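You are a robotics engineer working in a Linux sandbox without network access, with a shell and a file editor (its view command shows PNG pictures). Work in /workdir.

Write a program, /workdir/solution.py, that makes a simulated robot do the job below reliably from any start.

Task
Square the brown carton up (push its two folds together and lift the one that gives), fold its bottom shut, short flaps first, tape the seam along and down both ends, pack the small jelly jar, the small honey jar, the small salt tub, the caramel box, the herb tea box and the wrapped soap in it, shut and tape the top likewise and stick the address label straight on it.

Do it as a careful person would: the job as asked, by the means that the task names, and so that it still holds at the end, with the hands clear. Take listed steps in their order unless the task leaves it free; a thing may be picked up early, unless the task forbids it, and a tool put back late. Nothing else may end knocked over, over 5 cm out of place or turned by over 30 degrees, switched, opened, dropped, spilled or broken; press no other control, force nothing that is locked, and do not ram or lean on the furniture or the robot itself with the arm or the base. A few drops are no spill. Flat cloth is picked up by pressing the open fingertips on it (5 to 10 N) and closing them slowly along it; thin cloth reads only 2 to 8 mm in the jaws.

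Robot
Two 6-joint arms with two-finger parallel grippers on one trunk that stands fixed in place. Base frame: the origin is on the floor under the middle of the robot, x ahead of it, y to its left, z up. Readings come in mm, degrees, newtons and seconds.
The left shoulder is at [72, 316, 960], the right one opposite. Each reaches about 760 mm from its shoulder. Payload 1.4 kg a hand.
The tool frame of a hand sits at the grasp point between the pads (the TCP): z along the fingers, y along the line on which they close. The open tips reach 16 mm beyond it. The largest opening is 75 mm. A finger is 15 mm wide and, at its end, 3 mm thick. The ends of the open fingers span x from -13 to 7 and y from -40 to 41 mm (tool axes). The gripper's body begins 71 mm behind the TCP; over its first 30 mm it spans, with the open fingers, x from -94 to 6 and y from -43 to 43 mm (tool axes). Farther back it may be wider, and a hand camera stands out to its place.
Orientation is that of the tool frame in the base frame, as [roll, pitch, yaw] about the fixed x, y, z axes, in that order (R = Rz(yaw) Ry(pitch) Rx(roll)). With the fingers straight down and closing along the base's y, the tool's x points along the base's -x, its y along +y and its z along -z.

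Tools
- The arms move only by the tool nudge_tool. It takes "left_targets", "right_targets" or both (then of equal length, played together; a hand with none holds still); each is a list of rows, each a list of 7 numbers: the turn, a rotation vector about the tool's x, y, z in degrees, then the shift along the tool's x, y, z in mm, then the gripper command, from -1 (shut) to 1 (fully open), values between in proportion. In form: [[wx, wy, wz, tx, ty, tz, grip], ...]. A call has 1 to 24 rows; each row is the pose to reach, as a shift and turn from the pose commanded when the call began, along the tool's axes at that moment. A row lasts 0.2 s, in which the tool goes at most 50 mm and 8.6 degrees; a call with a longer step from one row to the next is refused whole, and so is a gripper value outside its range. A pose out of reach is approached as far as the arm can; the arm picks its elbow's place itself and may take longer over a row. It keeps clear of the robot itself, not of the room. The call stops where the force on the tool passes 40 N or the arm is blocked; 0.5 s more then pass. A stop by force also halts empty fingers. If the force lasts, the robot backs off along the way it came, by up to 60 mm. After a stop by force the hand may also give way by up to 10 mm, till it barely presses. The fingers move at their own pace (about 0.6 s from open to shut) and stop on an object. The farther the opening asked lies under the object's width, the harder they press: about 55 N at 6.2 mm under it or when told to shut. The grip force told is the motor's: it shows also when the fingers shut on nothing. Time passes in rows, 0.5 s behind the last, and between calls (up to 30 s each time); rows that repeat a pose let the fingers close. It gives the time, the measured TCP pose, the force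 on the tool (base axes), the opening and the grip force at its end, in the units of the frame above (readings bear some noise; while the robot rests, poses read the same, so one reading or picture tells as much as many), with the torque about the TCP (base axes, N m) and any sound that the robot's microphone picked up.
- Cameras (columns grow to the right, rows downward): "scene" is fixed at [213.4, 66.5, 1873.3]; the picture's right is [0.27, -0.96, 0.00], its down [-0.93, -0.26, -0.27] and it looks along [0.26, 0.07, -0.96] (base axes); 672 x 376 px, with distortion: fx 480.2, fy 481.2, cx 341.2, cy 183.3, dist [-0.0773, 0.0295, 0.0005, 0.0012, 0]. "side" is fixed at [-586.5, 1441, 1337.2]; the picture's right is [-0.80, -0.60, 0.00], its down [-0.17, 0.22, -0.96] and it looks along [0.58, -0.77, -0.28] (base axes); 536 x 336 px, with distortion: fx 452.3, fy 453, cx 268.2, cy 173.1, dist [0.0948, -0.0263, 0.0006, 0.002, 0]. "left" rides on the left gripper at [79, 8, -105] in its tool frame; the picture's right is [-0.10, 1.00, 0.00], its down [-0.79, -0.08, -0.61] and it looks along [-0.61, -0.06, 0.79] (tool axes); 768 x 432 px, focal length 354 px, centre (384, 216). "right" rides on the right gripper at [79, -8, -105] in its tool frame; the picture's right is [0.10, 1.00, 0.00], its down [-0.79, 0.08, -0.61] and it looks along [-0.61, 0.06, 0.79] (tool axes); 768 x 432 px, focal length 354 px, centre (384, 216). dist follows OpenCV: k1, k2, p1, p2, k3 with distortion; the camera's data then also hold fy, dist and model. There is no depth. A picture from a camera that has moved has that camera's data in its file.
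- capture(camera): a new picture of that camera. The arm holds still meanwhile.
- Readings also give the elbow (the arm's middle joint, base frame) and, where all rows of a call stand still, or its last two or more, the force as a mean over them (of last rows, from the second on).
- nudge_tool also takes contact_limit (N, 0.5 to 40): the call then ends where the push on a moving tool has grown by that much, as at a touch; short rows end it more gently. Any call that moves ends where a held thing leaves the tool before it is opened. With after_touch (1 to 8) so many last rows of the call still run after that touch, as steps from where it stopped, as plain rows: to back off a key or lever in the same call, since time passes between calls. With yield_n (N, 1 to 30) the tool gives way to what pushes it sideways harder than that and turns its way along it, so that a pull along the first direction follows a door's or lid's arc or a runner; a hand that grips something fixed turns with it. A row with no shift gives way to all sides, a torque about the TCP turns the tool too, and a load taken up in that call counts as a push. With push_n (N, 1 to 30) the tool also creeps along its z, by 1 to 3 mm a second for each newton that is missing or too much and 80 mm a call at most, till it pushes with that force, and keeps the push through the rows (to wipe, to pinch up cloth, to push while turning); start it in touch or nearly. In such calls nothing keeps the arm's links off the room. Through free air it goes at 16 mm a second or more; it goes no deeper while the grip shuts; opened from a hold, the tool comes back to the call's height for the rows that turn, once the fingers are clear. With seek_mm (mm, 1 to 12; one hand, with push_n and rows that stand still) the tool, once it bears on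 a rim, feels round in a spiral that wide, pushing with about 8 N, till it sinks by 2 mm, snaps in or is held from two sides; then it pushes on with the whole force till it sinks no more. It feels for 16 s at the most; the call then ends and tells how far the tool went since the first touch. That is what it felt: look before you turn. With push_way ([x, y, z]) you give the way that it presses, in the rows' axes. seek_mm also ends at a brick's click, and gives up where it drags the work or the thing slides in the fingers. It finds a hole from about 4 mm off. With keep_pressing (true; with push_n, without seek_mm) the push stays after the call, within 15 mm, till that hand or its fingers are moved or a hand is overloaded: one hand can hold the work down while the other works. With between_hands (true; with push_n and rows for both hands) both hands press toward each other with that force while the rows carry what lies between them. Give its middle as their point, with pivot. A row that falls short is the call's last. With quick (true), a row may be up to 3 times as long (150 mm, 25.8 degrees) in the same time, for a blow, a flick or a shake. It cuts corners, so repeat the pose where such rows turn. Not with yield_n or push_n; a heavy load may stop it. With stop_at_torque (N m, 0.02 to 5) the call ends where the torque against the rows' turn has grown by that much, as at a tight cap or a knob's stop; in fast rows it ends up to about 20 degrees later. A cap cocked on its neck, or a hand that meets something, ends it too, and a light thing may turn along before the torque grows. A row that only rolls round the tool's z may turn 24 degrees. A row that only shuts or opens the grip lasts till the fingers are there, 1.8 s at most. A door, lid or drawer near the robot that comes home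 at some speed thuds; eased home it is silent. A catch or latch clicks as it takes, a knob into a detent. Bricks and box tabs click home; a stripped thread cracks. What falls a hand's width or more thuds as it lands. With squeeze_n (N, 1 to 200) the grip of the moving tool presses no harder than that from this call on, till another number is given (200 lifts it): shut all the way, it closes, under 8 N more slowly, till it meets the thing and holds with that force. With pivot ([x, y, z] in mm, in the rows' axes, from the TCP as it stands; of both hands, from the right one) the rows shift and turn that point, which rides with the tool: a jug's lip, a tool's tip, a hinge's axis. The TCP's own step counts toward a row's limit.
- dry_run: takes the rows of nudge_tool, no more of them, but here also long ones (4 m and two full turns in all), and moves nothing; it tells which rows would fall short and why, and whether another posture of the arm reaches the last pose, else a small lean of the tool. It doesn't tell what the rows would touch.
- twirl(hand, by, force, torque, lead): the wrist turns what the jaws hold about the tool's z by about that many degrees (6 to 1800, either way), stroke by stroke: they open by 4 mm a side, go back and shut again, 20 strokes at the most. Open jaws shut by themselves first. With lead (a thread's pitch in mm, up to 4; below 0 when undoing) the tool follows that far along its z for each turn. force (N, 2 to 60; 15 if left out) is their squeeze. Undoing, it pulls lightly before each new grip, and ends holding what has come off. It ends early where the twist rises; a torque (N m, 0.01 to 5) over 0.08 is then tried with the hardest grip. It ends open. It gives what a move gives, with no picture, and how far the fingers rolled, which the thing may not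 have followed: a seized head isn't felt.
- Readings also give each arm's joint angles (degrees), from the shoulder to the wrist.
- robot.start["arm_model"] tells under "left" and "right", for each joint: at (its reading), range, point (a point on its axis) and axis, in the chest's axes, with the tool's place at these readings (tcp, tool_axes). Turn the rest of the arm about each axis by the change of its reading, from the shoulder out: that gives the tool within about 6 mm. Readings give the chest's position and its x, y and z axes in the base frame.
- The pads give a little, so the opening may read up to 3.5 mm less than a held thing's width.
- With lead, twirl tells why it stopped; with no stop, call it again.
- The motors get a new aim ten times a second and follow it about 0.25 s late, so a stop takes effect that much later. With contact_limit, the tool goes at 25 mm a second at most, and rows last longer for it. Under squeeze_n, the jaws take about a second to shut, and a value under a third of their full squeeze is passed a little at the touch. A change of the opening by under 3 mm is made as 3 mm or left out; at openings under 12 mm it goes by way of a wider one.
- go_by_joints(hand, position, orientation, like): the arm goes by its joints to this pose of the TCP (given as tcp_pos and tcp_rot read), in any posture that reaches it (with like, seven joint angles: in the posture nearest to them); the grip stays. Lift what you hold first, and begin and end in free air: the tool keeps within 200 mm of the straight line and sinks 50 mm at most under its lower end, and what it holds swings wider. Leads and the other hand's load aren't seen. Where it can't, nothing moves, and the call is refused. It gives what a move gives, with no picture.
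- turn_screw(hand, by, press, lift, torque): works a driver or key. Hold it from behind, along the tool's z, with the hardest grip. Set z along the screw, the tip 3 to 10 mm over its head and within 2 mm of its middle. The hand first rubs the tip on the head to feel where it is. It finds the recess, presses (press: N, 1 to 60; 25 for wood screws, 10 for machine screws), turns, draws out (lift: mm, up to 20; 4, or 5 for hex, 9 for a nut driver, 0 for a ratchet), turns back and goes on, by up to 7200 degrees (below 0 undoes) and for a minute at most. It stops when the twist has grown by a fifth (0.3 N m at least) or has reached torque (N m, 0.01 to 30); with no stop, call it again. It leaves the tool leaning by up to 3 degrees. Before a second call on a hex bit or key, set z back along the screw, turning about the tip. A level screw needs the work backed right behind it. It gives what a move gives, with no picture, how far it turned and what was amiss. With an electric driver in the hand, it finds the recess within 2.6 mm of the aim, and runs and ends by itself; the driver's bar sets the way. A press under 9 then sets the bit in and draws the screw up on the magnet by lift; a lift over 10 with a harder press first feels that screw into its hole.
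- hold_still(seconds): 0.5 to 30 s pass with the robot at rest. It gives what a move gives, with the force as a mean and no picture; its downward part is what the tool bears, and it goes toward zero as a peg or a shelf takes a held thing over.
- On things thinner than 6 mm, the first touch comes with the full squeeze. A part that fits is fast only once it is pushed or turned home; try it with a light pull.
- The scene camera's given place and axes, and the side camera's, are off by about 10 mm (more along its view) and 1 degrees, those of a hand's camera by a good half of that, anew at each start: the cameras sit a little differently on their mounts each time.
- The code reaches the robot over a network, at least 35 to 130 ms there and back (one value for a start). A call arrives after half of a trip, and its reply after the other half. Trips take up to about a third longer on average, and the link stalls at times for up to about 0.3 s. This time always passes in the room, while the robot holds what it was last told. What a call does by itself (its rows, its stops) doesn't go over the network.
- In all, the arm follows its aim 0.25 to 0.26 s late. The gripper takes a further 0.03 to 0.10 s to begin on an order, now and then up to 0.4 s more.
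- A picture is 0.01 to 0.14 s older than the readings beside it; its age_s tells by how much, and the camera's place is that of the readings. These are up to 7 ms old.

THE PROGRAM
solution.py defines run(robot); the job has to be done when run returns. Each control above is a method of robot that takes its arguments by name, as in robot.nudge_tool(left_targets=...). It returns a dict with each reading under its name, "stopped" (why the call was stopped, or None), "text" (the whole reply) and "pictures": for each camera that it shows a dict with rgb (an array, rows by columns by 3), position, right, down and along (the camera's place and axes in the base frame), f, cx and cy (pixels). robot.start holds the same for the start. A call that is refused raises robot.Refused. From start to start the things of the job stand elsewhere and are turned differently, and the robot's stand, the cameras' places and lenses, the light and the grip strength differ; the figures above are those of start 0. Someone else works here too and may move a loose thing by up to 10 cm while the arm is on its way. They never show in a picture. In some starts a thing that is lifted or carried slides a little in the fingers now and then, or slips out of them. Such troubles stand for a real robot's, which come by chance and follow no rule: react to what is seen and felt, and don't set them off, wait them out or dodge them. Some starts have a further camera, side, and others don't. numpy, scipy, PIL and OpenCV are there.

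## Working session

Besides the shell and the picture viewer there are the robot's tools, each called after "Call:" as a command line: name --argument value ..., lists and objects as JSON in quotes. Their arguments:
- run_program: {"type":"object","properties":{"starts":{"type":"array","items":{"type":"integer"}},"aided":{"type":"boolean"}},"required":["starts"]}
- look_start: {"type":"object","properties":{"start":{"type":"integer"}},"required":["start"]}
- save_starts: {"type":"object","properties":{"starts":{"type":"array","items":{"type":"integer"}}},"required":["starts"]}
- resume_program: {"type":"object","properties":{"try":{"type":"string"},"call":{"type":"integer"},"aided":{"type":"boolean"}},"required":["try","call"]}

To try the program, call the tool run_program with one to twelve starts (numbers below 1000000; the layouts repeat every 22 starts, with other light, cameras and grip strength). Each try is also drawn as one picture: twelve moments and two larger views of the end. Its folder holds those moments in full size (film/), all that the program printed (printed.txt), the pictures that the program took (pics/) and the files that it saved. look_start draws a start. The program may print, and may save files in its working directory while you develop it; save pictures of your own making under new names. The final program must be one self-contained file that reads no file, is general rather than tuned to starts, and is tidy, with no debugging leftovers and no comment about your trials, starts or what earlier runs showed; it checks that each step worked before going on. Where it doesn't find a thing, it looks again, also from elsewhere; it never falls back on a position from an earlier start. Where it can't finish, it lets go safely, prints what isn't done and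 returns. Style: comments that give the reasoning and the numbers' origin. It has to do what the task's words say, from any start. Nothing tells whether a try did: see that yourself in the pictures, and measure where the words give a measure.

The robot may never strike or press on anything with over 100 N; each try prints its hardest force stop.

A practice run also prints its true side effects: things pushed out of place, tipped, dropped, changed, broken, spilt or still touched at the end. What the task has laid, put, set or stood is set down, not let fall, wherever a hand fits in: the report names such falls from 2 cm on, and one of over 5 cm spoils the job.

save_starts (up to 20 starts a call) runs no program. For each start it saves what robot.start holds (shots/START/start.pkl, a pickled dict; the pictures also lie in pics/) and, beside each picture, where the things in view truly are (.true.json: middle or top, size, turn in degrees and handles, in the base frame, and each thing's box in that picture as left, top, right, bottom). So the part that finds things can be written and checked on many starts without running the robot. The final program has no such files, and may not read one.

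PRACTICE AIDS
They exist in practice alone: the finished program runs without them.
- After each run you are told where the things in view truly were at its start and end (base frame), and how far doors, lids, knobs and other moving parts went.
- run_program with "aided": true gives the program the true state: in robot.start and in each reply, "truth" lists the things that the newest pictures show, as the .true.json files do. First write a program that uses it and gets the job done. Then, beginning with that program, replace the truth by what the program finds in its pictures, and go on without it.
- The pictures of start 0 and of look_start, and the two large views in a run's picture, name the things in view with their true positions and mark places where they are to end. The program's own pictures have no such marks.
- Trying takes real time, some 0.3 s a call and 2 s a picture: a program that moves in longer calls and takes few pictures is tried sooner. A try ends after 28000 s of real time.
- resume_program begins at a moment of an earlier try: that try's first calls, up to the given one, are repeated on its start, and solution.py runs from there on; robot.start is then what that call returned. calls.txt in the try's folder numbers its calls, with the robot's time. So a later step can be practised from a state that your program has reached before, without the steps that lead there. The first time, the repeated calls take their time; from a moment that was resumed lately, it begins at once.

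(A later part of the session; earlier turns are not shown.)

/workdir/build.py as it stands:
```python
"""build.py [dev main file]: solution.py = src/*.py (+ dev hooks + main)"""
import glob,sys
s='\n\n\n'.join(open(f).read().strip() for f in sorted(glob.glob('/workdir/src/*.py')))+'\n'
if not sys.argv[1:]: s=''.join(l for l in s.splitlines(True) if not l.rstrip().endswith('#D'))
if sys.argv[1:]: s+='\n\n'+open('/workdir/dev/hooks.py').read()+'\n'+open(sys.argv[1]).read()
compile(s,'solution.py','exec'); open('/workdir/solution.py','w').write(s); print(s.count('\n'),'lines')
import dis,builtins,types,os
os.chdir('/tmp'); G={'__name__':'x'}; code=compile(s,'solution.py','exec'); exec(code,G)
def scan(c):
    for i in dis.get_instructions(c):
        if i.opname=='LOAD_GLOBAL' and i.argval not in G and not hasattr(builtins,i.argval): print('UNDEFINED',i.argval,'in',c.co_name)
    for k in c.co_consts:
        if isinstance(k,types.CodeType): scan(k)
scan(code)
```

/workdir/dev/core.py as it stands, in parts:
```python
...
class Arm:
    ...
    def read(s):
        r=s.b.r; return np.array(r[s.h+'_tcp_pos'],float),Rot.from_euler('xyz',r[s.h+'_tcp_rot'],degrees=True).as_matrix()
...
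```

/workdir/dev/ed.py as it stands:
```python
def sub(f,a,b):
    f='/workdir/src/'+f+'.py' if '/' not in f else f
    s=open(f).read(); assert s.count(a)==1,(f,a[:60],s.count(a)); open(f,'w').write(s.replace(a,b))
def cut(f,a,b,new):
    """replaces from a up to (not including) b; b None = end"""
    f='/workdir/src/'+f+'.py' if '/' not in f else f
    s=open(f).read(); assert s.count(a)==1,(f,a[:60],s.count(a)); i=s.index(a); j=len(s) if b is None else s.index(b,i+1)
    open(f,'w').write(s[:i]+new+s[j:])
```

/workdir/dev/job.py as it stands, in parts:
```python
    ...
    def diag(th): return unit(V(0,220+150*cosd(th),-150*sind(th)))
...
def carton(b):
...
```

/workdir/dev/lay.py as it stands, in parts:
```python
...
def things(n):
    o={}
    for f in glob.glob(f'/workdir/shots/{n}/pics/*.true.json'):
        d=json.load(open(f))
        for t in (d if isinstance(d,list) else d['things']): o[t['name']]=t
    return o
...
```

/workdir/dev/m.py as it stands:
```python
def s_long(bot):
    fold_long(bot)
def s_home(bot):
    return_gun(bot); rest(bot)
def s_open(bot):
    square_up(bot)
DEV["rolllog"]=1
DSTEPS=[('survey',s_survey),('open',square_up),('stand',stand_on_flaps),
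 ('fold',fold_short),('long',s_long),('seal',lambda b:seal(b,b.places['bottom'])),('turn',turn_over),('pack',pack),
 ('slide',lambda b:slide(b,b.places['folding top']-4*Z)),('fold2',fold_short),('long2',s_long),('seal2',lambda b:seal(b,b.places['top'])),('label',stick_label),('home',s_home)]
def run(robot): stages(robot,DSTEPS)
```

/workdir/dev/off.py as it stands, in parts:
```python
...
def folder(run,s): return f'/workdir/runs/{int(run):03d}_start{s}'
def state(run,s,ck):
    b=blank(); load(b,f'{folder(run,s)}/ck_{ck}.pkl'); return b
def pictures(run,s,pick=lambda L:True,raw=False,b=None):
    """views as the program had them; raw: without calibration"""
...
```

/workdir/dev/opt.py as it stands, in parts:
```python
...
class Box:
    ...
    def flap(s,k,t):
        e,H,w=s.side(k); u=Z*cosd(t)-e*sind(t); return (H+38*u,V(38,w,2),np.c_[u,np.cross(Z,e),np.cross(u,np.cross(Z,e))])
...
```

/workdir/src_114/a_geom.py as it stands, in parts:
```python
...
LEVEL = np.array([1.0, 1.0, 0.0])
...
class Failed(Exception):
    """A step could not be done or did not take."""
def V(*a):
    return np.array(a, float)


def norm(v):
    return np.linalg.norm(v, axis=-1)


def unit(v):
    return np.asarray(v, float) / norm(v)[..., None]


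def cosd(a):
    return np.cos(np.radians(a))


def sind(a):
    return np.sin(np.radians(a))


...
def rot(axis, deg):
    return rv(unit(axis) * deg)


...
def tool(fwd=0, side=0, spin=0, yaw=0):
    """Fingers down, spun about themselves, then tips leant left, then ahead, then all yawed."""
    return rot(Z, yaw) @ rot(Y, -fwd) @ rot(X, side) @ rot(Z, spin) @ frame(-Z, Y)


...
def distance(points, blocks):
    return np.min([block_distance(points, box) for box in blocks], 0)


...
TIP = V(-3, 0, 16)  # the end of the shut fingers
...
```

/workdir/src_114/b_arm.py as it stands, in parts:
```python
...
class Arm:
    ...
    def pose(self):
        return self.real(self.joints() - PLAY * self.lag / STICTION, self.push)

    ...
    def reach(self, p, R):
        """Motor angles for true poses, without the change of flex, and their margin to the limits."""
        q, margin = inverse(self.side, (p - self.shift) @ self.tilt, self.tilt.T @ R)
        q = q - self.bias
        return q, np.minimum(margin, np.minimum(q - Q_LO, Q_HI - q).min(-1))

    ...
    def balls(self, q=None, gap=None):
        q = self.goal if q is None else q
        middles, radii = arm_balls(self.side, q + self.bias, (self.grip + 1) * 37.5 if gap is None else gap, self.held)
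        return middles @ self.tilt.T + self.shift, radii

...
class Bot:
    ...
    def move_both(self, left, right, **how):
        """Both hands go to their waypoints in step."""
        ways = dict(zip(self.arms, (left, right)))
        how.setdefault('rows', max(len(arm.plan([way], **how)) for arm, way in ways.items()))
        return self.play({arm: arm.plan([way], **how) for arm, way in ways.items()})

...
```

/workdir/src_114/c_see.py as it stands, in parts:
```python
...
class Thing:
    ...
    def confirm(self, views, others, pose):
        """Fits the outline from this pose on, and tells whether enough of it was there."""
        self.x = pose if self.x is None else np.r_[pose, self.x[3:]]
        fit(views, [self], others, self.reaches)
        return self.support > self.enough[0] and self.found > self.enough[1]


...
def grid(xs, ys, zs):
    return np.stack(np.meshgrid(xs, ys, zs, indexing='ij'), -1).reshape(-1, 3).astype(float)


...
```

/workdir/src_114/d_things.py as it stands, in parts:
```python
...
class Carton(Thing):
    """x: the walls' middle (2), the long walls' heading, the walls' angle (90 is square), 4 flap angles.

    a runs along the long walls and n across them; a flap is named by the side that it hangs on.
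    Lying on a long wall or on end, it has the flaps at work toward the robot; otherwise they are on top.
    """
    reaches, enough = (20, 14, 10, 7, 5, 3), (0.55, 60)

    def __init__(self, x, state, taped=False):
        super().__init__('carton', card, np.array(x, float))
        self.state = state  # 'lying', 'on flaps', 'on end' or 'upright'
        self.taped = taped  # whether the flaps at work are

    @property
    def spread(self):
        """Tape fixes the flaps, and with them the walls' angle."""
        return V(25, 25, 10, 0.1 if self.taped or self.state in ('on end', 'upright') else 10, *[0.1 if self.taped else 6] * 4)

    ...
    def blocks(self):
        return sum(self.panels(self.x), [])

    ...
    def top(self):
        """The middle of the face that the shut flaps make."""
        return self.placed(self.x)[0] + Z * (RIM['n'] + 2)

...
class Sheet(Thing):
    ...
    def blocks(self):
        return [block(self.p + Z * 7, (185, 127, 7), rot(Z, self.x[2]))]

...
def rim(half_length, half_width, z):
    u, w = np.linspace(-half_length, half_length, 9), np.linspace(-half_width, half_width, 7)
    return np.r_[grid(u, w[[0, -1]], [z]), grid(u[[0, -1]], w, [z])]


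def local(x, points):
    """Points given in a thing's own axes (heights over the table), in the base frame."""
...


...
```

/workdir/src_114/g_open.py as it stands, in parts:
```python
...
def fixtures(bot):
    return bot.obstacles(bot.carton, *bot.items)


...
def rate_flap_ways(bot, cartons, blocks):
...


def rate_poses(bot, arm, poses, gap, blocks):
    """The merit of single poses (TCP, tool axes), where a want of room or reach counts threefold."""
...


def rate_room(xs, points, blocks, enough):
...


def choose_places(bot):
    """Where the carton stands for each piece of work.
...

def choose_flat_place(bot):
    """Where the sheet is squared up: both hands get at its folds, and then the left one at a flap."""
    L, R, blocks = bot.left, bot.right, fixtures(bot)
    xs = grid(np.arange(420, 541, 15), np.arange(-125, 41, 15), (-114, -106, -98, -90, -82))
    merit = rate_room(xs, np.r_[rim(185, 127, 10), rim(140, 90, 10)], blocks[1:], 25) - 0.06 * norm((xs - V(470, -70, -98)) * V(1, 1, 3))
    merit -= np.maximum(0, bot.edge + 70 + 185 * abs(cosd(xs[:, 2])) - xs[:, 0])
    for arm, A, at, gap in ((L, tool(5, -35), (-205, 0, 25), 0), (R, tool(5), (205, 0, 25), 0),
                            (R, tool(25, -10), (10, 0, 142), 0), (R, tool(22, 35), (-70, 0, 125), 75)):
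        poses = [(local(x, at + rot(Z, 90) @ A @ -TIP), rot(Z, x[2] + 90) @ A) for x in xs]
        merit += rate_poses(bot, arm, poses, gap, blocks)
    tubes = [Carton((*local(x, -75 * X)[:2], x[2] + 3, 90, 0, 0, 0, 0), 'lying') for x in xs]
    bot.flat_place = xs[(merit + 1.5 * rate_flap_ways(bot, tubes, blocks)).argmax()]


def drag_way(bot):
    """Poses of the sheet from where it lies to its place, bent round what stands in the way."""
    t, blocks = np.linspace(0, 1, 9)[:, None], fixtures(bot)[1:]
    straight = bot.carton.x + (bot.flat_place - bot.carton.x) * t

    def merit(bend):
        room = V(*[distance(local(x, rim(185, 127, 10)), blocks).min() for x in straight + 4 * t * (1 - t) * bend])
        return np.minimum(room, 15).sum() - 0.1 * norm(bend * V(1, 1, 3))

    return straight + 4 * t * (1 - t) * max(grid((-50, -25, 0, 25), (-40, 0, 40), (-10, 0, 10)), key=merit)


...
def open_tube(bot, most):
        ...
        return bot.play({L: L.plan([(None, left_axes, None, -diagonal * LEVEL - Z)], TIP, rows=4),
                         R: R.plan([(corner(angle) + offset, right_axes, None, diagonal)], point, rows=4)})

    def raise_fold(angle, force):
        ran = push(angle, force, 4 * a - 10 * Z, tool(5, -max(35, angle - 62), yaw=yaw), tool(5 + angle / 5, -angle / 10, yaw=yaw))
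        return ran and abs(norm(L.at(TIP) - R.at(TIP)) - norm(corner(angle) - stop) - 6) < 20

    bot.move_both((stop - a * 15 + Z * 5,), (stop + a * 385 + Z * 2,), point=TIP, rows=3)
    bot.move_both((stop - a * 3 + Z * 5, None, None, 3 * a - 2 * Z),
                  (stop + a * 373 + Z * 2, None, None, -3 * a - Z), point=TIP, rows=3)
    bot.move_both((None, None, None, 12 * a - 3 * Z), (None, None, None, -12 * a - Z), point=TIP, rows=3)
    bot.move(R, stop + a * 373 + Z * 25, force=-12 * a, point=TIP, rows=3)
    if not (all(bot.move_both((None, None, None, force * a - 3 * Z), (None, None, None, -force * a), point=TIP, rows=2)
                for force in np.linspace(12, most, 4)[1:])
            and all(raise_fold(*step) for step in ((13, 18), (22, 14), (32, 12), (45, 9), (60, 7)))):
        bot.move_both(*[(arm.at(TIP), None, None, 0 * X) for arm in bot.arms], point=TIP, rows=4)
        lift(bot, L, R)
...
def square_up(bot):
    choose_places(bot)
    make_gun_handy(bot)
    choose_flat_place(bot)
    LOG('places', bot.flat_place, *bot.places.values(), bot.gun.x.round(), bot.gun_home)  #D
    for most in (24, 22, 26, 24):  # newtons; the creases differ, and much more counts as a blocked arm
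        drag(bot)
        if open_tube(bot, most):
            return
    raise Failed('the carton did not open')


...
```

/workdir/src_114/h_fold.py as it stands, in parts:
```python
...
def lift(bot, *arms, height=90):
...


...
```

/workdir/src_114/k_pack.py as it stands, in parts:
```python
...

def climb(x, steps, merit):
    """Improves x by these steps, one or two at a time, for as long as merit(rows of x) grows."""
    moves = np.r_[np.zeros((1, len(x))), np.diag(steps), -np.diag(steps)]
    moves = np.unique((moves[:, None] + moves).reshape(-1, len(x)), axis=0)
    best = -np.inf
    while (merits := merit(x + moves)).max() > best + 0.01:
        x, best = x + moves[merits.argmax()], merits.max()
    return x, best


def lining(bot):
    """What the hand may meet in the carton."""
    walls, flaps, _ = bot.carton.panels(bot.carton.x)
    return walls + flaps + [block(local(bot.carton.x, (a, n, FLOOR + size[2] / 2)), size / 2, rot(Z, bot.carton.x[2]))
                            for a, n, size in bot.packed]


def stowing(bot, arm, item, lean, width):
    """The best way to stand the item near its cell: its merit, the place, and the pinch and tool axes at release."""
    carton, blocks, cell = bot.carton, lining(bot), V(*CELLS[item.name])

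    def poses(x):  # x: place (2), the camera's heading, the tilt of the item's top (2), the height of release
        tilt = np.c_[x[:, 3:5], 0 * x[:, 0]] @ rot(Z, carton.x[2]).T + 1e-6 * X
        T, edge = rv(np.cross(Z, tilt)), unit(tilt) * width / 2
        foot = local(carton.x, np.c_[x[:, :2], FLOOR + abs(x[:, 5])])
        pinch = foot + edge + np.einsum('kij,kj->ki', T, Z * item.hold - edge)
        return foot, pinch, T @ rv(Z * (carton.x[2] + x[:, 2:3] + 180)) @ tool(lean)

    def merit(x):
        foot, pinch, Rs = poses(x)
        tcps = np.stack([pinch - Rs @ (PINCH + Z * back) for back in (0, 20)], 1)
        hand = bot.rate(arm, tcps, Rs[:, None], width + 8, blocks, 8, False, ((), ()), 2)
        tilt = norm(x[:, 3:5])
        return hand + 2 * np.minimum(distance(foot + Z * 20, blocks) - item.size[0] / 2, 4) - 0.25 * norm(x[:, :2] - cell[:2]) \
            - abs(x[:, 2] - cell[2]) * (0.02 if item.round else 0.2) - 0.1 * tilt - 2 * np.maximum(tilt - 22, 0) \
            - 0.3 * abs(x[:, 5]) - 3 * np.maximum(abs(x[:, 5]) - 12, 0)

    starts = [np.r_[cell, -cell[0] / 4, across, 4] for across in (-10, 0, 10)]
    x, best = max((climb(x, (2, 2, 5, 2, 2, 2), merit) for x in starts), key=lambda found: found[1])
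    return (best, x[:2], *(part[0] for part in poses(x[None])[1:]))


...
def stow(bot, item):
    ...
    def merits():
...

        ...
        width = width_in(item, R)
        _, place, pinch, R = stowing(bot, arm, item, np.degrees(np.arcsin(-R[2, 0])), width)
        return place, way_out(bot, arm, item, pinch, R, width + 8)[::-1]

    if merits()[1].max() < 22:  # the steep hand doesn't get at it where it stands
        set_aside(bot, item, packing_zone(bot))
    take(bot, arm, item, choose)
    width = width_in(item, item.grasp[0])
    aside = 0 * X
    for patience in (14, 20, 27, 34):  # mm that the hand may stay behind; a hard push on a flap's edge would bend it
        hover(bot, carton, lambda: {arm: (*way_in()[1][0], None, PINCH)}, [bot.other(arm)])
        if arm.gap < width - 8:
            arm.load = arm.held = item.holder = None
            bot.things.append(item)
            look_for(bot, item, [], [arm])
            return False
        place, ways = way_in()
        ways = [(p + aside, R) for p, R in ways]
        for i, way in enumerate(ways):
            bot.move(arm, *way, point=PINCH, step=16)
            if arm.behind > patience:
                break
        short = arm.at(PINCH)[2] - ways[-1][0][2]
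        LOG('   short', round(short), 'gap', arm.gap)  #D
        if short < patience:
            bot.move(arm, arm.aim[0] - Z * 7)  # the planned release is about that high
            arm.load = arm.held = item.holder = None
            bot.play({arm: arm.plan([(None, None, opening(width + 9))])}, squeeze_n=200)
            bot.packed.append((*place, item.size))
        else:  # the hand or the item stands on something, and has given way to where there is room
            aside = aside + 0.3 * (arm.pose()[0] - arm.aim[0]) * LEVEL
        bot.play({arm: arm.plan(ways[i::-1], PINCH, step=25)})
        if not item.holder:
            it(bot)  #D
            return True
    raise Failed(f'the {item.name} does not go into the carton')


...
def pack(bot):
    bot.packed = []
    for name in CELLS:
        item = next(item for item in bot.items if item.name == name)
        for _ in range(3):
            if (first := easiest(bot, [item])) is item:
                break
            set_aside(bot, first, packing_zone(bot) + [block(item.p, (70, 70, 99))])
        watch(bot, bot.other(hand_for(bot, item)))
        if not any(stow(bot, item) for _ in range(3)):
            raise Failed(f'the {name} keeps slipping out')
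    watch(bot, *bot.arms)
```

```bash
cd /workdir; dev/l1.sh 114 80 'CKPT pack' 'CKPT slide' | cut -c1-150 | sed -n '/saw soap/,$p' | grep -v "go |" | head -60; grep -n "^def fit" -A62 src/c_see.py src/d_things.py | cut -d- -f3- | cut -c1-170
```

```text
 saw soap [406 -410 68] moved inf sup 1.00/47 err [-0.9 -0.1 0.3] 
 saw soap [408 -409 68] moved 2 sup 0.99/70 err [0.6 0.6 0.4] 
#562 take | r [404 -412 737] e[-2 0 1] f[0.1 -1.2 -1.1] g75
#563 take | r [403 -413 734] e[-3 -1 -2] f[0 -0.6 -0.6] g42
#564 take | r [404 -414 815] e[-2 -1 -1] f[0.5 0.7 1.9] g42
 saw carton [445 8 -32 91 0 1 3 2] moved 2 sup 0.82/310 cin [446, 10, 728] yaw 147.0; bt=1 lt=1 rt=1 bw=93 lw=87 rw=87
#569 stow<> | r [451 4 927] e[-1 0 -4] f[0.5 0.2 0.6] g42
#570 stow<> | r [449 6 910] e[-2 1 1] f[-0.1 -0.1 0.3] g42
#571 stow<> | r [450 5 890] e[-1 1 4] f[0.5 0.8 -1.5] g42
#572 stow<> | r [449 5 865] e[-1 0 1] f[0 0 -0.1] g42
#573 stow<> | r [449 -2 844] e[0 0 2] f[-0.1 0 -0.1] g42
#574 stow<> | r [440 -7 821] e[-2 1 1] f[0.2 -0 0 ] g42
#575 stow<> | r [433 -10 805] e[-1 5 6] f[0.2 -1 0.8] g42
#576 stow<> | r [430 -6 795] e[-3 15 18] f[1 -2.8 1.1] g42
 short 36 gap 41.8
#577 stow<> | r [452 6 928] e[1 1 -3] f[0.4 0 0.6] g42
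 saw carton [445 8 -33 91 -1 -1 3 0] moved 0 sup 0.82/324 cin [446, 10, 728] yaw 147.0; bt=1 ft=-2 lt=-1 rt=1 bw=93 lw=87 rw=87
#582 stow<> | r [449 2 932] e[-1 0 1] f[0.2 -0 -0 ] g42
#583 stow<> | r [448 2 910] e[-1 0 1] f[-0.5 -0.4 0.1] g42
#584 stow<> | r [450 3 891] e[0 1 4] f[0.4 0.6 -1.7] g42
#585 stow<> | r [448 3 867] e[-1 0 2] f[0.1 0.1 -0.5] g42
#586 stow<> | r [448 3 845] e[0 0 2] f[0.1 0.6 -1.2] g42
#587 stow<> | r [440 -3 822] e[0 1 1] f[0.2 0.1 0.3] g42
#588 stow<> | r [438 -4 806] e[-1 5 6] f[0.5 -0.4 0 ] g42
#589 stow<> | r [430 -3 794] e[-1 13 16] f[1.3 -1.3 -0.3] g42
 short 35 gap 41.8
#590 stow<> | r [452 2 928] e[2 0 -3] f[-0 -0.1 1.1] g42
 saw carton [445 8 -33 92 -1 -1 3 -0] moved 0 sup 0.81/326 cin [446, 9, 728] yaw 147.0; bt=1 ft=-2 lt=-1 rt=1 bw=93 lw=87 rw=87
#595 stow<> | r [438 22 937] e[1 0 3] f[-0 -0.2 -1 ] g42
#596 stow<> | r [437 21 910] e[0 -1 -3] f[0.3 0 0.5] g42
#597 stow<> | r [436 22 893] e[-1 0 3] f[0.1 0.2 -1.4] g42
#598 stow<> | r [435 22 870] e[-1 1 2] f[-0.3 -0.2 -0.4] g42
#599 stow<> | r [435 22 850] e[-1 1 4] f[0.4 0.4 -3 ] g42
#600 stow<> | r [435 15 826] e[-1 0 2] f[0 0.1 -0.8] g42
#601 stow<> | r [434 7 804] e[0 0 2] f[-0 0.2 -0.7] g42
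#602 stow<> | r [426 1 780] e[0 0 1] f[0.1 0.4 -0.5] g42
#603 stow<> | r [425 2 762] e[0 -1 2] f[-0.7 0.5 -1.7] g42
 short 2 gap 41.8
#604 stow<> | r [425 2 755] e[0 -1 2] f[-0.5 0.6 -1.7] g42
#605 stow<> | r [424 2 752] e[-1 -1 -1] f[-0.2 0.6 -1.7] g51
#606 stow<> | r [437 22 933] e[-1 0 -1] f[-0 -0.3 0.5] g51
 ITEMS cin [446.0, 9.0, 728.0] herb [66 -38 31] t0 jelly[74 38 30] t0 salt [-3 49 26] t0 caram[-73 -34 29] t0 honey[-76 48 30] t0 soap[-4 -19 13] t0
CKPT slide call 608 t 811
src/c_see.py:211:def fit(views, things, others=(), reaches=(12, 8, 5, 3, 3), calibrate=False, spread=None):
    """Gauss-Newton fit of the things' poses, with the edges searched ever nearer (px)."""
    cameras = {v.arm: v.error for v in views} if calibrate else {}
    errors = list(cameras.values())
    shakes = [np.zeros(6) for _ in views]
    for t in things:
        t.x = np.array(t.x, float)
    unknown = errors + [t.x for t in things] + shakes
    sigma = np.concatenate([arm.spread if arm else SCENE_SPREAD for arm in cameras]
                           + [t.spread if spread is None else spread for t in things] + [SHAKE] * len(views))
    first = dict(zip(map(id, unknown), np.cumsum([0] + [len(u) for u in unknown])))
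    prior = np.concatenate([arm.usual if arm else np.zeros(6) for arm in cameras] + unknown[len(errors):])

    def columns(u):
        return slice(first[id(u)], first[id(u)] + len(u))

    for reach in reaches:
        H, g = np.diag(sigma ** -2.0), (prior - np.concatenate(unknown)) / sigma ** 2
        points = [np.concatenate(t.parts(t.x)) for t in things]
        slopes = [np.stack([(np.concatenate(t.parts(t.x + 0.1 * d)) - P) / 0.1 for d in np.eye(len(t.x))], -1)
                  for t, P in zip(things, points)]
        counts = np.zeros((len(things), 2))
        for view, shake in zip(views, shakes):
            eye, axes = view.pose(view.error)
            view.eye, view.axes = eye + shake[:3], rv(shake[3:]) @ axes
            if calibrate:
                moved = [view.pose(view.error + 0.01 * d) for d in np.eye(len(view.error))]
                sway = np.array([np.r_[e - eye, rotvec(a @ axes.T)] for e, a in moved]).T / 0.01
            for thing, P, dP, count in zip(things, points, slopes, counts):
                rows, hidden = outline(view, thing, others)
                if len(rows) < 3:
                    continue
                zoom = view.K[0, 0] / norm(thing.p - view.eye)  # px per mm
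                offset, drop = find_edges(view.map(thing.colour), hidden, rows, max(3, reach * min(1, 1.5 * zoom)))
                i, j, t = rows[:, 0].astype(int), rows[:, 1].astype(int), rows[:, 2:3]
                sight = P[i] * (1 - t) + P[j] * t - view.eye
                n = rows[:, 5:]
                pull = np.c_[n, -(n * rows[:, 3:5]).sum(1)] @ view.K @ view.axes.T / (sight @ view.axes[:, 2:])
                J = np.zeros((len(rows), len(prior)))
                J[:, columns(thing.x)] = np.einsum('ni,nik->nk', pull, dP[i] * (1 - t[..., None]) + dP[j] * t[..., None])
                J[:, columns(shake)] = -np.c_[pull, np.radians(np.cross(sight, pull))]
                if calibrate:
                    J[:, columns(view.error)] = J[:, columns(shake)] @ sway
                scale = max(1.0, reach / 3)
                weight = ramp(drop, 0.15, 0.45) / (scale ** 2 + offset ** 2)
                H += J.T @ (J * weight[:, None])
                g += J.T @ (weight * offset)
                count += ((drop > 0.2) & (abs(offset) < 2)).sum(), len(rows)
        step = np.linalg.solve(H, g)
        for u in unknown:
            u += step[columns(u)]
    for arm in filter(None, cameras):
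        arm.recalibrate()
    for view in views:
        view.eye, view.axes = view.pose(view.error)
    doubt = np.sqrt(np.diag(np.linalg.inv(H)))
    for thing, (found, tried) in zip(things, counts):
        thing.found, thing.support, thing.doubt = int(found), found / max(tried, 1), doubt[columns(thing.x)]


def grid(xs, ys, zs):
    return np.stack(np.meshgrid(xs, ys, zs, indexing='ij'), -1).reshape(-1, 3).astype(float)
```

```bash
cd /workdir; export OMP_NUM_THREADS=1; cat > /tmp/a.py <<'EOF'
exec(open('/workdir/dev/off.py').read())
for run,s in [(114,s) for s in (85,70,71,72,73,75,79,80,83,84,86,87)]+[(112,s) for s in (52,54,55,56,59,60,66,69,45,68)]:
    b=state(run,s,'stand' if s!=85 else 'open'); L=b.left
    if s==85: b.flat_place=V(495,-20,-98); print(b.label.x,b.gun.x,b.board.x,b.edge)
    x=b.flat_place; o=[]
    for A in (tool(5,-35),tool(5,-25),tool(5,-15),tool(5,-35,30),tool(5,-35,-30),tool(-10,-35)):
        A=rot(Z,x[2]+90)@A; p=local(x,(-207,0,5))-A@TIP
        q,m=L.reach(p,A); mid,rad=L.balls(q,0); d=distance(mid,b.label.blocks())-rad; o.append(f'{d.min():.0f}/b{d.argmin()}/m{m:.0f}')
    print(s,x,b.label.x.round(),*o)
EOF
python3 /tmp/a.py; grep -n "^class Label" -A32 src/d_things.py; grep -n "^def tool" -A8 src/a_geom.py
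```

```text
[503.3 333.    0.2] [ 495.3 -415.8   45.9] [700.   0.   0.] 249.58489180771858
85 [495. -20. -98.] [503. 333.   0.] -1/b7/m19 10/b7/m23 23/b7/m25 -22/b8/m19 -19/b21/m25 -0/b7/m-48
70 [ 435.  -95. -106.] [563. 263. -21.] 17/b8/m13 28/b8/m17 43/b8/m18 -7/b8/m14 28/b21/m19 16/b26/m-57
71 [ 435. -125. -106.] [466. 282. -25.] 31/b7/m22 42/b7/m24 55/b7/m23 22/b18/m23 -1/b21/m27 30/b7/m-44
72 [ 435. -125. -106.] [620. 350.  27.] 119/b20/m28 151/b20/m30 168/b8/m29 95/b26/m29 140/b20/m32 112/b26/m-33
73 [465. -65. -98.] [744. 432.  -6.] 156/b26/m35 190/b26/m37 224/b8/m37 137/b26/m36 180/b26/m39 132/b26/m-13
75 [ 450.  -95. -106.] [561. 473.  17.] 191/b20/m4 221/b20/m10 239/b7/m12 171/b20/m5 172/b21/m13 189/b20/m-66
79 [495. -35. -90.] [584. 335.   2.] 11/b8/m40 22/b8/m40 37/b8/m38 -7/b8/m41 36/b7/m43 7/b18/m3
80 [ 450.  -80. -106.] [449. 526.  16.] 220/b21/m18 238/b21/m23 258/b21/m25 232/b20/m18 194/b21/m24 224/b33/m-49
83 [ 465.  -65. -106.] [555. 329.  -0.] 49/b7/m16 59/b7/m22 72/b7/m25 30/b19/m15 14/b21/m23 39/b26/m-52
84 [480. -65. -98.] [522. 323.  29.] 26/b7/m26 36/b7/m28 50/b7/m28 15/b18/m27 17/b21/m31 26/b7/m-37
86 [ 450.  -80. -106.] [551. 419.  18.] 131/b20/m17 157/b7/m22 170/b7/m25 110/b20/m17 106/b21/m24 132/b20/m-50
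87 [465. -80. -98.] [677. 421.  15.] 137/b26/m36 172/b26/m37 196/b8/m36 115/b26/m37 161/b26/m40 119/b26/m-9
52 [ 435. -125. -106.] [576. 420.  18.] 170/b20/m29 201/b20/m31 221/b7/m31 150/b20/m30 165/b21/m34 173/b20/m-31
54 [ 450.  -95. -106.] [555. 480.  -0.] 204/b20/m28 231/b21/m31 252/b21/m32 184/b20/m29 177/b21/m33 208/b20/m-32
55 [480. -50. -98.] [657. 316.  31.] 38/b8/m24 48/b8/m27 60/b8/m28 31/b26/m24 62/b26/m29 17/b26/m-40
56 [495.  -5. -90.] [632. 353.  -9.] 19/b8/m47 28/b8/m48 40/b8/m48 24/b17/m48 46/b8/m50 9/b8/m18
59 [ 480.  -20. -106.] [705. 428. -33.] 85/b26/m9 121/b26/m18 156/b26/m24 63/b26/m7 108/b26/m18 79/b26/m-59
60 [480. -20. -98.] [604. 381.  -0.] 50/b19/m28 66/b8/m32 80/b8/m33 26/b8/m28 64/b7/m33 29/b26/m-33
66 [ 435. -110. -106.] [556. 432.  -0.] 173/b20/m27 203/b20/m29 219/b7/m29 152/b20/m28 151/b21/m32 175/b20/m-35
69 [495.  -5. -90.] [505. 383.  12.] 27/b7/m47 37/b7/m48 51/b7/m47 9/b8/m47 23/b21/m50 30/b7/m17
45 [480. -65. -98.] [658. 352.  -9.] 69/b26/m31 94/b8/m33 107/b8/m33 47/b26/m32 91/b26/m35 46/b26/m-28
68 [480. -65. -98.] [697. 326. -32.] 66/b26/m29 97/b8/m31 109/b8/m30 46/b26/m29 88/b26/m33 36/b26/m-32
259:class Label(Thing):
260-    """x: the label's middle on its feeder, and the heading from its free end to its far end."""
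261-    yaws = np.arange(-60, 61, 8)
262-
263-    def __init__(self, height=75.0):
264-        super().__init__('label', white)
265-        self.height = height
266-
267-    def parts(self, x):
268-        return [local(x, grid((-57, 57), (-38, 38), [self.height]))]
269-
270-    def bulk(self):
271-        return [corners(b) for b in self.blocks()]
272-
273-    def blocks(self):
274-        return [block(local(self.x, (26, 0, 37.5)), (59, 60, 37.5), rot(Z, self.x[2])),
275-                block(local(self.x, (-40, 0, 74)), (17, 38, 1), rot(Z, self.x[2]))]
276-
277-    def probes(self):
278-        return [(grid((-50, -15, 15, 50), (-30, 30), [self.height]), white, 1),
279-                (np.r_[grid((-5, 30, 65), (-49, 49), [self.height]), grid([70], (-25, 0, 25), [self.height])], dark, 1)]
280-
281-
282-class Board(Thing):
283-    """The card of instructions, 410 x 300, which leans back by 30 degrees. x: its foot's middle and facing."""
284-    yaws = np.arange(-16, 17, 4)
285-    LEAN = rot(Y, 30)
286-
287-    def __init__(self):
288-        super().__init__('instruction board', brown)
289-
290-    def face(self, points):
291-        return V(*[(0, -u, w) for u, w in points]) @ self.LEAN.T + Z * 8
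72:def tool(fwd=0, side=0, spin=0, yaw=0):
73-    """Fingers down, spun about themselves, then tips leant left, then ahead, then all yawed."""
74-    return rot(Z, yaw) @ rot(Y, -fwd) @ rot(X, side) @ rot(Z, spin) @ frame(-Z, Y)
75-
76-
77-def leaning(tilt, az, camera):
78-    """Fingers `tilt` off the vertical with their tips toward heading az, the camera toward the other heading."""
79-    z = toward(az) * sind(tilt) - Z * cosd(tilt)
80-    return frame(z, np.cross(z, toward(camera) + Z * (toward(camera) @ z) / cosd(tilt)))
```

```bash
cd /workdir; for d in runs/114_start* runs/112_start*; do grep -m1 "open_tube<" $d/log.txt | grep -v "go<" | sed -E 's/ +/ /g; s/f\[[^]]*\]//g' | cut -c1-120; grep " open_tube<square" $d/log.txt | head -1 | sed -E 's/ +/ /g; s/f\[[^]]*\]//g' | cut -c1-120; done | cut -d'|' -f2,3
```

```text
 l [497 104 727] e[1 0 2]  g0 | r [ 382 -281 723] e[-1 -1 1]  g0
 l [497 104 727] e[1 0 2]  g0 | r [ 382 -281 723] e[-1 -1 1]  g0
 l [480 73 727] e[1 0 2]  g0 | r [ 393 -317 722] e[-1 0 0]  g0
 l [480 73 727] e[1 0 2]  g0 | r [ 393 -317 722] e[-1 0 0]  g0
 l [491 72 728] e[2 0 3]  g0 | r [ 384 -313 722] e[1 0 0]  g0
 l [491 72 728] e[2 0 3]  g0 | r [ 384 -313 722] e[1 0 0]  g0
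 l [507 130 727] e[ 1 -1 2]  g0 | r [ 427 -260 722] e[0 1 0]  g0
 l [507 130 727] e[ 1 -1 2]  g0 | r [ 427 -260 722] e[0 1 0]  g0
 l [497 98 727] e[0 0 2]  g0 | r [ 405 -291 722] e[0 0 0]  g0
 l [497 98 727] e[0 0 2]  g0 | r [ 405 -291 722] e[0 0 0]  g0
 l [496 165 724] e[-3 -1 -1]  g0 | r [ 494 -234 725] e[2 0 3]  g0
 l [496 165 724] e[-3 -1 -1]  g0 | r [ 494 -234 725] e[2 0 3]  g0
 l [504 120 726] e[ 1 -1 1]  g0 | r [ 417 -270 721] e[-3 0 -1]  g0
 l [504 120 726] e[ 1 -1 1]  g0 | r [ 417 -270 721] e[-3 0 -1]  g0
 l [513 140 727] e[0 0 2]  g0 | r [ 422 -250 722] e[-1 -1 0]  g0
 l [513 140 727] e[0 0 2]  g0 | r [ 422 -250 722] e[-1 -1 0]  g0
 l [491 133 726] e[0 0 1]  g0 | r [ 463 -265 722] e[-3 1 0]  g0
 l [491 133 726] e[0 0 1]  g0 | r [ 463 -265 722] e[-3 1 0]  g0
 l [525 188 747] e[ 3 5 22]  g0 CLEAR-0 | r [ 464 -214 723] e[ 0 -1 1]  g0
 l [525 188 747] e[ 3 5 22]  g0 CLEAR-0 | r [ 464 -214 723] e[ 0 -1 1]  g0
 l [510 114 723] e[-2 1 -2]  g0 | r [ 401 -271 723] e[-1 0 1]  g0
 l [510 114 723] e[-2 1 -2]  g0 | r [ 401 -271 723] e[-1 0 1]  g0
 l [494 126 726] e[-1 0 1]  g0 | r [ 431 -270 722] e[0 0 0]  g0
 l [494 126 726] e[-1 0 1]  g0 | r [ 431 -270 722] e[0 0 0]  g0
 l [509 140 725] e[ 1 -2 0]  g0 | r [ 447 -252 722] e[-1 1 0]  g0
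 l [509 140 725] e[ 1 -2 0]  g0 | r [ 447 -252 722] e[-1 1 0]  g0
 l [483 67 726] e[0 0 1]  g0 | r [ 367 -316 723] e[-1 0 1]  g0
 l [483 67 726] e[0 0 1]  g0 | r [ 367 -316 723] e[-1 0 1]  g0
 l [508 91 727] e[ 0 -1 2]  g0 | r [ 383 -288 721] e[ 1 0 -1]  g0
 l [508 91 727] e[ 0 -1 2]  g0 | r [ 383 -288 721] e[ 1 0 -1]  g0
 l [509 99 725] e[0 0 0]  g0 | r [ 403 -289 721] e[ 0 -3 -1]  g0
 l [509 99 725] e[0 0 0]  g0 | r [ 403 -289 721] e[ 0 -3 -1]  g0
 l [515 154 726] e[1 0 1]  g0 | r [ 465 -245 724] e[-1 -2 2]  g0
 l [515 154 726] e[1 0 1]  g0 | r [ 465 -245 724] e[-1 -2 2]  g0
 l [478 200 725] e[ 0 -1 0]  g0 | r [ 484 -199 723] e[0 0 1]  g0
 l [478 200 725] e[ 0 -1 0]  g0 | r [ 484 -199 723] e[0 0 1]  g0
 l [503 91 725] e[-1 1 1]  g0 | r [ 348 -280 722] e[ 0 -1 0]  g0
 l [503 91 725] e[-1 1 1]  g0 | r [ 348 -280 722] e[ 0 -1 0]  g0
 l [536 180 726] e[1 0 1]  g0 | r [ 435 -207 725] e[ 2 -1 3]  g0
 l [536 180 726] e[1 0 1]  g0 | r [ 435 -207 725] e[ 2 -1 3]  g0
 l [511 187 725] e[0 1 0]  g0 | r [ 456 -210 723] e[0 0 1]  g0
 l [511 187 725] e[0 1 0]  g0 | r [ 456 -210 723] e[0 0 1]  g0
 l [486 96 725] e[1 1 0]  g0 | r [ 391 -294 722] e[-1 0 0]  g0
 l [486 96 725] e[1 1 0]  g0 | r [ 391 -294 722] e[-1 0 0]  g0
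 l [506 136 726] e[0 1 1]  g0 | r [ 474 -264 722] e[-3 0 0]  g0
 l [506 136 726] e[0 1 1]  g0 | r [ 474 -264 722] e[-3 0 0]  g0
 l [482 192 726] e[ 0 -1 1]  g0 | r [ 484 -207 723] e[ 1 -1 1]  g0
 l [482 192 726] e[ 0 -1 1]  g0 | r [ 484 -207 723] e[ 1 -1 1]  g0
```

```bash
cd /workdir; export OMP_NUM_THREADS=1; cat > /tmp/e1.py <<'EOF'
exec(open('/workdir/dev/ed.py').read())
sub('g_open',"""    for arm, A, at, gap in ((L, tool(5, -35), (-205, 0, 25), 0), (R, tool(5), (205, 0, 25), 0),
                            (R, tool(25, -10), (10, 0, 142), 0), (R, tool(22, 35), (-70, 0, 125), 75)):
        poses = [(local(x, at + rot(Z, 90) @ A @ -TIP), rot(Z, x[2] + 90) @ A) for x in xs]
        merit += rate_poses(bot, arm, poses, gap, blocks)
""","""    # Fingertips that go down to the table are rated 20 mm over it, and so the feeder counts as that much taller.
    taller = blocks + [(middle + Z * 20, *shape) for middle, *shape in bot.label.blocks()]
    for arm, A, at, gap in ((L, tool(5, -35), (-205, 0, 25), 0), (R, tool(5), (205, 0, 25), 0),
                            (R, tool(25, -10), (10, 0, 142), 0), (R, tool(22, 35), (-70, 0, 125), 75)):
        poses = [(local(x, at + rot(Z, 90) @ A @ -TIP), rot(Z, x[2] + 90) @ A) for x in xs]
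        merit += rate_poses(bot, arm, poses, gap, taller)
""")
sub('g_open',"""    bot.move_both((stop - a * 3 + Z * 5, None, None, 3 * a - 2 * Z),""","""    if max(L.behind, R.behind) > 9:  # a hand stands on something, from which the sheet has to move away
        bot.flat_place += a * 30 * np.sign(L.behind - R.behind)
        lift(bot, L, R)
        return False
    bot.move_both((stop - a * 3 + Z * 5, None, None, 3 * a - 2 * Z),""")
sub('g_open',"for most in (24, 22, 26, 24):","for most in (24, 22, 26, 24, 26):")
sub('k_pack',"""    aside = 0 * X
    for patience in (14, 20, 27, 34):  # mm that the hand may stay behind; a hard push on a flap's edge would bend it
""","""    given = 0 * X
    # How far the hand may stay behind, since a hard push on a flap's edge would bend it, and how far it goes aside:
    for patience, aside in ((14, 0), (14, 8), (14, -8), (20, 14), (20, -14), (34, 4)):
        carton.x[4:] = 1
""")
sub('k_pack',"ways = [(p + aside, R) for p, R in ways]","ways = [(p + given * aside, R) for p, R in ways]")
sub('k_pack',"""        else:  # the hand or the item stands on something, and has given way to where there is room
            aside = aside + 0.3 * (arm.pose()[0] - arm.aim[0]) * LEVEL
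""","""        elif not given.any():  # it stands on something: a slanting touch has pushed it away from that, a level one tipped it there
            given = unit((arm.pose()[0] - arm.aim[0]) * LEVEL + 1e-6 * X)
""")
sub('k_pack',"""    bot.packed = []
""","""    bot.packed, bot.carton.slack = [], 1  # seen edge-on, the unbent flaps are better known than they are measured
""")
sub('k_pack',"""            raise Failed(f'the {name} keeps slipping out')
""","""            raise Failed(f'the {name} keeps slipping out')
    bot.carton.slack = Carton.slack
""")
sub('d_things',"""    reaches, enough = (20, 14, 10, 7, 5, 3), (0.55, 60)
""","""    reaches, enough = (20, 14, 10, 7, 5, 3), (0.55, 60)
    slack = 6  # degrees by which a loose flap may differ from what is expected
""")
sub('d_things',"*[0.1 if self.taped else 6] * 4)","*[0.1 if self.taped else self.slack] * 4)")
EOF
python3 /tmp/e1.py; python3 build.py dev/m.py; cat > /tmp/a.py <<'EOF'
exec(open('/workdir/dev/off.py').read())
for run,s in [(114,s) for s in (85,70,71,79,83,84)]+[(112,s) for s in (55,56,69,68)]:
    old=state(run,s,'stand') if s!=85 else None
    b=state(run,s,'open'); L=b.left
    choose_places(b)
    if old: b.gun.x=old.gun.x
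    else: b.gun.x=V(485,-416,51)
    choose_flat_place(b); x=b.flat_place
    A=rot(Z,x[2]+90)@tool(5,-35); p=local(x,(-207,0,5))-A@TIP
    q,m=L.reach(p,A); mid,rad=L.balls(q,0); d=distance(mid,b.label.blocks())-rad
    print(s,old and old.flat_place,x,round(d.min()))
# pinned flaps: position error
for run,s in [(114,84),(114,75),(114,83),(112,68),(112,53),(114,70)]:
    b=state(run,s,'pack'); _,views,T=pictures(run,s,lambda L:L['stage']=='pack',b=b)
    groups=[views[i:i+3] for i in range(len(views)-2) if [v.L['cam'] for v in views[i:i+3]] in(['scene','left','right'],['scene','right','left']) and views[i+2].L['n']-views[i].L['n']==2]
    for slack in (6,1):
        o=[]; c=b.carton; c.slack=slack
        for g in groups[:5]:
            tr=[t for v in g for t in v.L['r']['truth'] if t['name']=='brown carton inside'][0]
            c.x=np.array([x for cl,n,s_,x in g[0].L['things'] if cl=='Carton'][0]); 
            if slack==1: c.x[4:]=1
            c.confirm(g,b.things[:4],c.x[:3]); M=rot(Z,c.x[2])
            e=(np.r_[c.x[:2]-tr['top'][:2],0]@M)[:2]
            tip=[e[0]-76*sind(c.x[4]-1),e[0]+76*sind(c.x[5]-1),e[1]-76*sind(c.x[6]-1),e[1]+76*sind(c.x[7]-0)]
            o.append(f'{np.round(tip).astype(int)} s{c.support:.2f}')
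        print(s,slack,*o)
EOF
python3 /tmp/a.py
```

```text
3114 lines
85 None [495. -20. -98.] -1
70 [ 435.  -95. -106.] [ 435.  -95. -106.] 17
71 [ 435. -125. -106.] [ 435. -125. -106.] 31
79 [495. -35. -90.] [ 435. -125. -106.] 101
83 [ 465.  -65. -106.] [ 465.  -65. -106.] 49
84 [480. -65. -98.] [480. -65. -98.] 26
55 [480. -50. -98.] [480. -50. -98.] 38
56 [495.  -5. -90.] [495.  -5. -90.] 19
69 [495.  -5. -90.] [495.  -5. -90.] 27
68 [480. -65. -98.] [480. -65. -98.] 66
84 6 [-6  1 -7 -4] s0.89 [-7 -1 -8  7] s0.89 [ -7  -1  -6 -12] s0.83 [-8  0 -6 -9] s0.85 [ -8   0  -6 -10] s0.84
84 1 [-5  0  0  4] s0.93 [-4 -1 -1  6] s0.90 [-4 -1  1  4] s0.86 [-5 -1  0  4] s0.88 [-4 -1  1  6] s0.92
75 6 [-10  -6  -4   1] s0.83 [-8 -5 -1  1] s0.66 [-11  -5  -4   5] s0.75 [-11  -4  -2   7] s0.83 [-9 -2 -2  5] s0.86
75 1 [-9 -6  5  4] s0.86 [-6 -5  3  6] s0.67 [-8 -5  0  6] s0.74 [-6 -3  3  4] s0.83 [-7 -4  3  4] s0.85
83 6 [ 0  2 -2 -4] s0.87 [-1  5 -8 -3] s0.78 [ -1   6 -10  -8] s0.77 [ 1  7 -6 -3] s0.87 [ 1  6 -4 -5] s0.85
83 1 [ 1  2 -2 -3] s0.86 [ 0  4 -2  0] s0.77 [ 1  5 -3  1] s0.80 [ 3  7 -4 -3] s0.86 [ 2  6 -4 -5] s0.85
68 6 [-8  0 -6 -2] s0.95 [ -7  -1  -8 -10] s0.77 [-8 -2 -4 -7] s0.79 [ -7   1  -5 -12] s0.77 [-4 -1  0 -6] s0.80
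68 1 [-6 -1  2  0] s0.95 [-4 -1 -2  3] s0.77 [-6 -3  3  3] s0.83 [-1  1  2  1] s0.77 [-3 -1 -1 -2] s0.79Traceback (most recent call last):
  File "/tmp/a.py", line 14, in <module>
    b=state(run,s,'pack'); _,views,T=pictures(run,s,lambda L:L['stage']=='pack',b=b)
                                     ~~~~~~~~^^^^^^^^^^^^^^^^^^^^^^^^^^^^^^^^^^^^^^^
  File "<string>", line 16, in pictures
AssertionError
```

```bash
cd /workdir; export OMP_NUM_THREADS=1; cat > /tmp/a.py <<'EOF'
exec(open('/workdir/dev/off.py').read())
bot=state(114,85,'open'); choose_places(bot); bot.gun.x=V(485,-416,51)
L, R, blocks = bot.left, bot.right, fixtures(bot)
xs = grid(np.arange(420, 541, 15), np.arange(-125, 41, 15), (-114, -106, -98, -90, -82))
T=[rate_room(xs, np.r_[rim(185, 127, 10), rim(140, 90, 10)], blocks[1:], 25), - 0.06 * norm((xs - V(470, -70, -98)) * V(1, 1, 3)),
 - np.maximum(0, bot.edge + 70 + 185 * abs(cosd(xs[:, 2])) - xs[:, 0])]
taller = blocks + [(middle + Z * 20, *shape) for middle, *shape in bot.label.blocks()]
for arm, A, at, gap in ((L, tool(5, -35), (-205, 0, 25), 0), (R, tool(5), (205, 0, 25), 0),(R, tool(25, -10), (10, 0, 142), 0), (R, tool(22, 35), (-70, 0, 125), 75)):
    poses = [(local(x, at + rot(Z, 90) @ A @ -TIP), rot(Z, x[2] + 90) @ A) for x in xs]
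    T.append(rate_poses(bot, arm, poses, gap, taller))
tubes = [Carton((*local(x, -75 * X)[:2], x[2] + 3, 90, 0, 0, 0, 0), 'lying') for x in xs]
T.append(1.5 * rate_flap_ways(bot, tubes, blocks)); T=np.array(T).T
for i in np.argsort(-T.sum(1))[:14]: print(xs[i],T[i].round(),T[i].sum().round())
EOF
python3 /tmp/a.py
```

```text
[495. -20. -98.] [12. -3. -0.  7. 35. 34. 35. 39.] 158.0
[495. -20. -90.] [16. -4. -0. -4. 27. 35. 35. 39.] 144.0
[480. -35. -90.] [15. -3. -0. 27. 28. 35. 35.  1.] 139.0
[510. -20. -90.] [18. -4. -0. -4. 22. 33. 35. 39.] 139.0
[525. -35. -90.] [-16.  -4.  -0.  27.  22.  31.  35.  39.] 133.0
[510. -20. -98.] [ 19.  -4.  -0. -16.  35.  24.  35.  39.] 131.0
[525. -20. -90.] [21. -5. -0. -3. 22. 23. 35. 39.] 131.0
[ 420.  -50. -106.] [ 13.  -4.  -0.  35.  35.  35.  35. -19.] 130.0
[ 420.  -35. -114.] [25. -5. -0. -0. 35. 35. 35.  3.] 128.0
[465. -20. -98.] [15. -3. -0.  7. 35. 35. 35.  3.] 127.0
[ 420.  -35. -106.] [ 22.  -4.  -0.  35.  35.  35.  35. -31.] 127.0
[510. -35. -98.] [-12.  -3.  -0.   7.  28.  32.  35.  39.] 125.0
[480. -20. -90.] [25. -3. -0. -4. 35. 35. 35.  1.] 124.0
[495.  -5. -98.] [ 24.  -4.  -0. -38.  35.  25.  35.  39.] 116.0
```

```bash
cd /workdir; export OMP_NUM_THREADS=1; cat > /tmp/e1.py <<'EOF'
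exec(open('/workdir/dev/ed.py').read())
cut('g_open',"def choose_flat_place(","def drag_way(",'''def choose_flat_place(bot):
    """Where the sheet is squared up: both hands get at its folds, and then the left one at a flap."""
    L, R, blocks = bot.left, bot.right, fixtures(bot)
    # Fingertips that go down to the table are rated 20 mm over it, and so the feeder counts as that much taller.
    taller = blocks + [(middle + Z * 20, *shape) for middle, *shape in bot.label.blocks()]

    def merit(xs):
        total = rate_room(xs, np.r_[rim(185, 127, 10), rim(140, 90, 10)], blocks[1:], 25)
        total -= 0.06 * norm((xs - V(470, -70, -98)) * V(1, 1, 3)) + np.maximum(0, bot.edge + 70 + 185 * abs(cosd(xs[:, 2])) - xs[:, 0])
        for arm, A, at, gap, weight in ((L, tool(5, -35), (-205, 0, 25), 0, 2), (R, tool(5), (205, 0, 25), 0, 1),
                                        (R, tool(25, -10), (10, 0, 142), 0, 1), (R, tool(22, 35), (-70, 0, 125), 75, 1)):
            poses = [(local(x, at + rot(Z, 90) @ A @ -TIP), rot(Z, x[2] + 90) @ A) for x in xs]
            total += weight * rate_poses(bot, arm, poses, gap, taller)
        tubes = [Carton((*local(x, -75 * X)[:2], x[2] + 3, 90, 0, 0, 0, 0), 'lying') for x in xs]
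        return total + 1.5 * rate_flap_ways(bot, tubes, blocks)

    xs = grid(np.arange(420, 541, 15), np.arange(-125, 41, 15), (-114, -106, -98, -90, -82))
    bot.flat_place = climb(xs[merit(xs).argsort()[-3:]], (6, 6, 3), merit)[0]


''')
s=open('/workdir/src/k_pack.py').read()
i=s.index('def climb('); j=s.index('def lining(')
open('/workdir/src/k_pack.py','w').write(s[:i]+s[j:])
sub('k_pack',"x, best = max((climb(x, (2, 2, 5, 2, 2, 2), merit) for x in starts), key=lambda found: found[1])","x, best = climb(starts, (2, 2, 5, 2, 2, 2), merit)")
sub('a_geom',"def tool(",'''def climb(starts, steps, merit):
    """The best x, with its merit, that these steps lead to from any start, one or two at a time. merit rates rows of x."""
    moves = np.r_[np.zeros((1, len(steps))), np.diag(steps), -np.diag(steps)]
    moves, tops = np.unique((moves[:, None] + moves).reshape(-1, len(steps)), axis=0), []
    for x in starts:
        best = -np.inf
        while (merits := merit(x + moves)).max() > best + 0.01:
            x, best = x + moves[merits.argmax()], merits.max()
        tops.append((x, best))
    return max(tops, key=lambda top: top[1])


def tool(''')
EOF
python3 /tmp/e1.py; python3 build.py dev/m.py; cat > /tmp/a.py <<'EOF'
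exec(open('/workdir/dev/off.py').read())
for run,s in [(114,s) for s in (85,70,71,72,73,75,79,80,83,84,86,87)]+[(112,s) for s in (52,54,55,56,59,60,66,69,45,68)]:
    old=state(run,s,'stand') if s!=85 else None
    b=state(run,s,'open'); L=b.left
    choose_places(b)
    l=[l for l in open(folder(run,s)+'/log.txt') if l.startswith('places')][0]
    b.gun.x=np.array(re.findall(r'\[(.*?)\]',l)[6].split(),float)
    t=time.time(); choose_flat_place(b); x=b.flat_place
    A=rot(Z,x[2]+90)@tool(5,-35); p=local(x,(-207,0,5))-A@TIP
    q,m=L.reach(p,A); mid,rad=L.balls(q,0); d=distance(mid,b.label.blocks())-rad
    print(s,old and old.flat_place,x,round(d.min()),round(time.time()-t,1),rate_flap_ways(b,[Carton((*local(x, -75 * X)[:2], x[2] + 3, 90, 0, 0, 0, 0), 'lying')],fixtures(b)))
EOF
python3 /tmp/a.py
```

```text
3120 lines
85 None [492. -35. -93.] 11 0.8 [25.8]
70 [ 435.  -95. -106.] [ 432.  -95. -106.] 18 0.7 [19.8]
71 [ 435. -125. -106.] [ 432. -140. -106.] 46 0.7 [25.2]
72 [ 435. -125. -106.] [ 441.  -89. -109.] 90 0.6 [25.2]
73 [465. -65. -98.] [ 480.  -11. -101.] 97 0.7 [21.]
75 [ 450.  -95. -106.] [ 447. -137. -103.] 225 0.7 [25.8]
79 [495. -35. -90.] [ 435. -125. -106.] 101 0.7 [23.]
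80 [ 450.  -80. -106.] [ 444. -110. -106.] 250 0.6 [25.8]
83 [ 465.  -65. -106.] [ 465.  -65. -106.] 49 0.7 [25.8]
84 [480. -65. -98.] [474. -71. -98.] 32 0.7 [25.8]
86 [ 450.  -80. -106.] [ 450.  -83. -106.] 133 0.6 [24.4]
87 [465. -80. -98.] [ 471.  -71. -101.] 124 0.8 [25.8]
52 [ 435. -125. -106.] [ 435. -113. -109.] 164 0.6 [25.1]
54 [ 450.  -95. -106.] [ 462.  -77. -106.] 187 0.7 [25.8]
55 [480. -50. -98.] [ 471.  -74. -101.] 53 0.7 [25.8]
56 [495.  -5. -90.] [495. -11. -90.] 23 0.6 [25.3]
59 [ 480.  -20. -106.] [ 474.  -32. -106.] 97 0.7 [25.8]
60 [480. -20. -98.] [ 465.  -56. -104.] 82 0.7 [25.8]
66 [ 435. -110. -106.] [ 435. -110. -109.] 179 0.6 [25.7]
69 [495.  -5. -90.] [495. -11. -96.] 41 0.7 [25.5]
45 [480. -65. -98.] [471. -68. -98.] 72 0.7 [25.8]
68 [480. -65. -98.] [474. -71. -98.] 72 0.6 [25.8]
```

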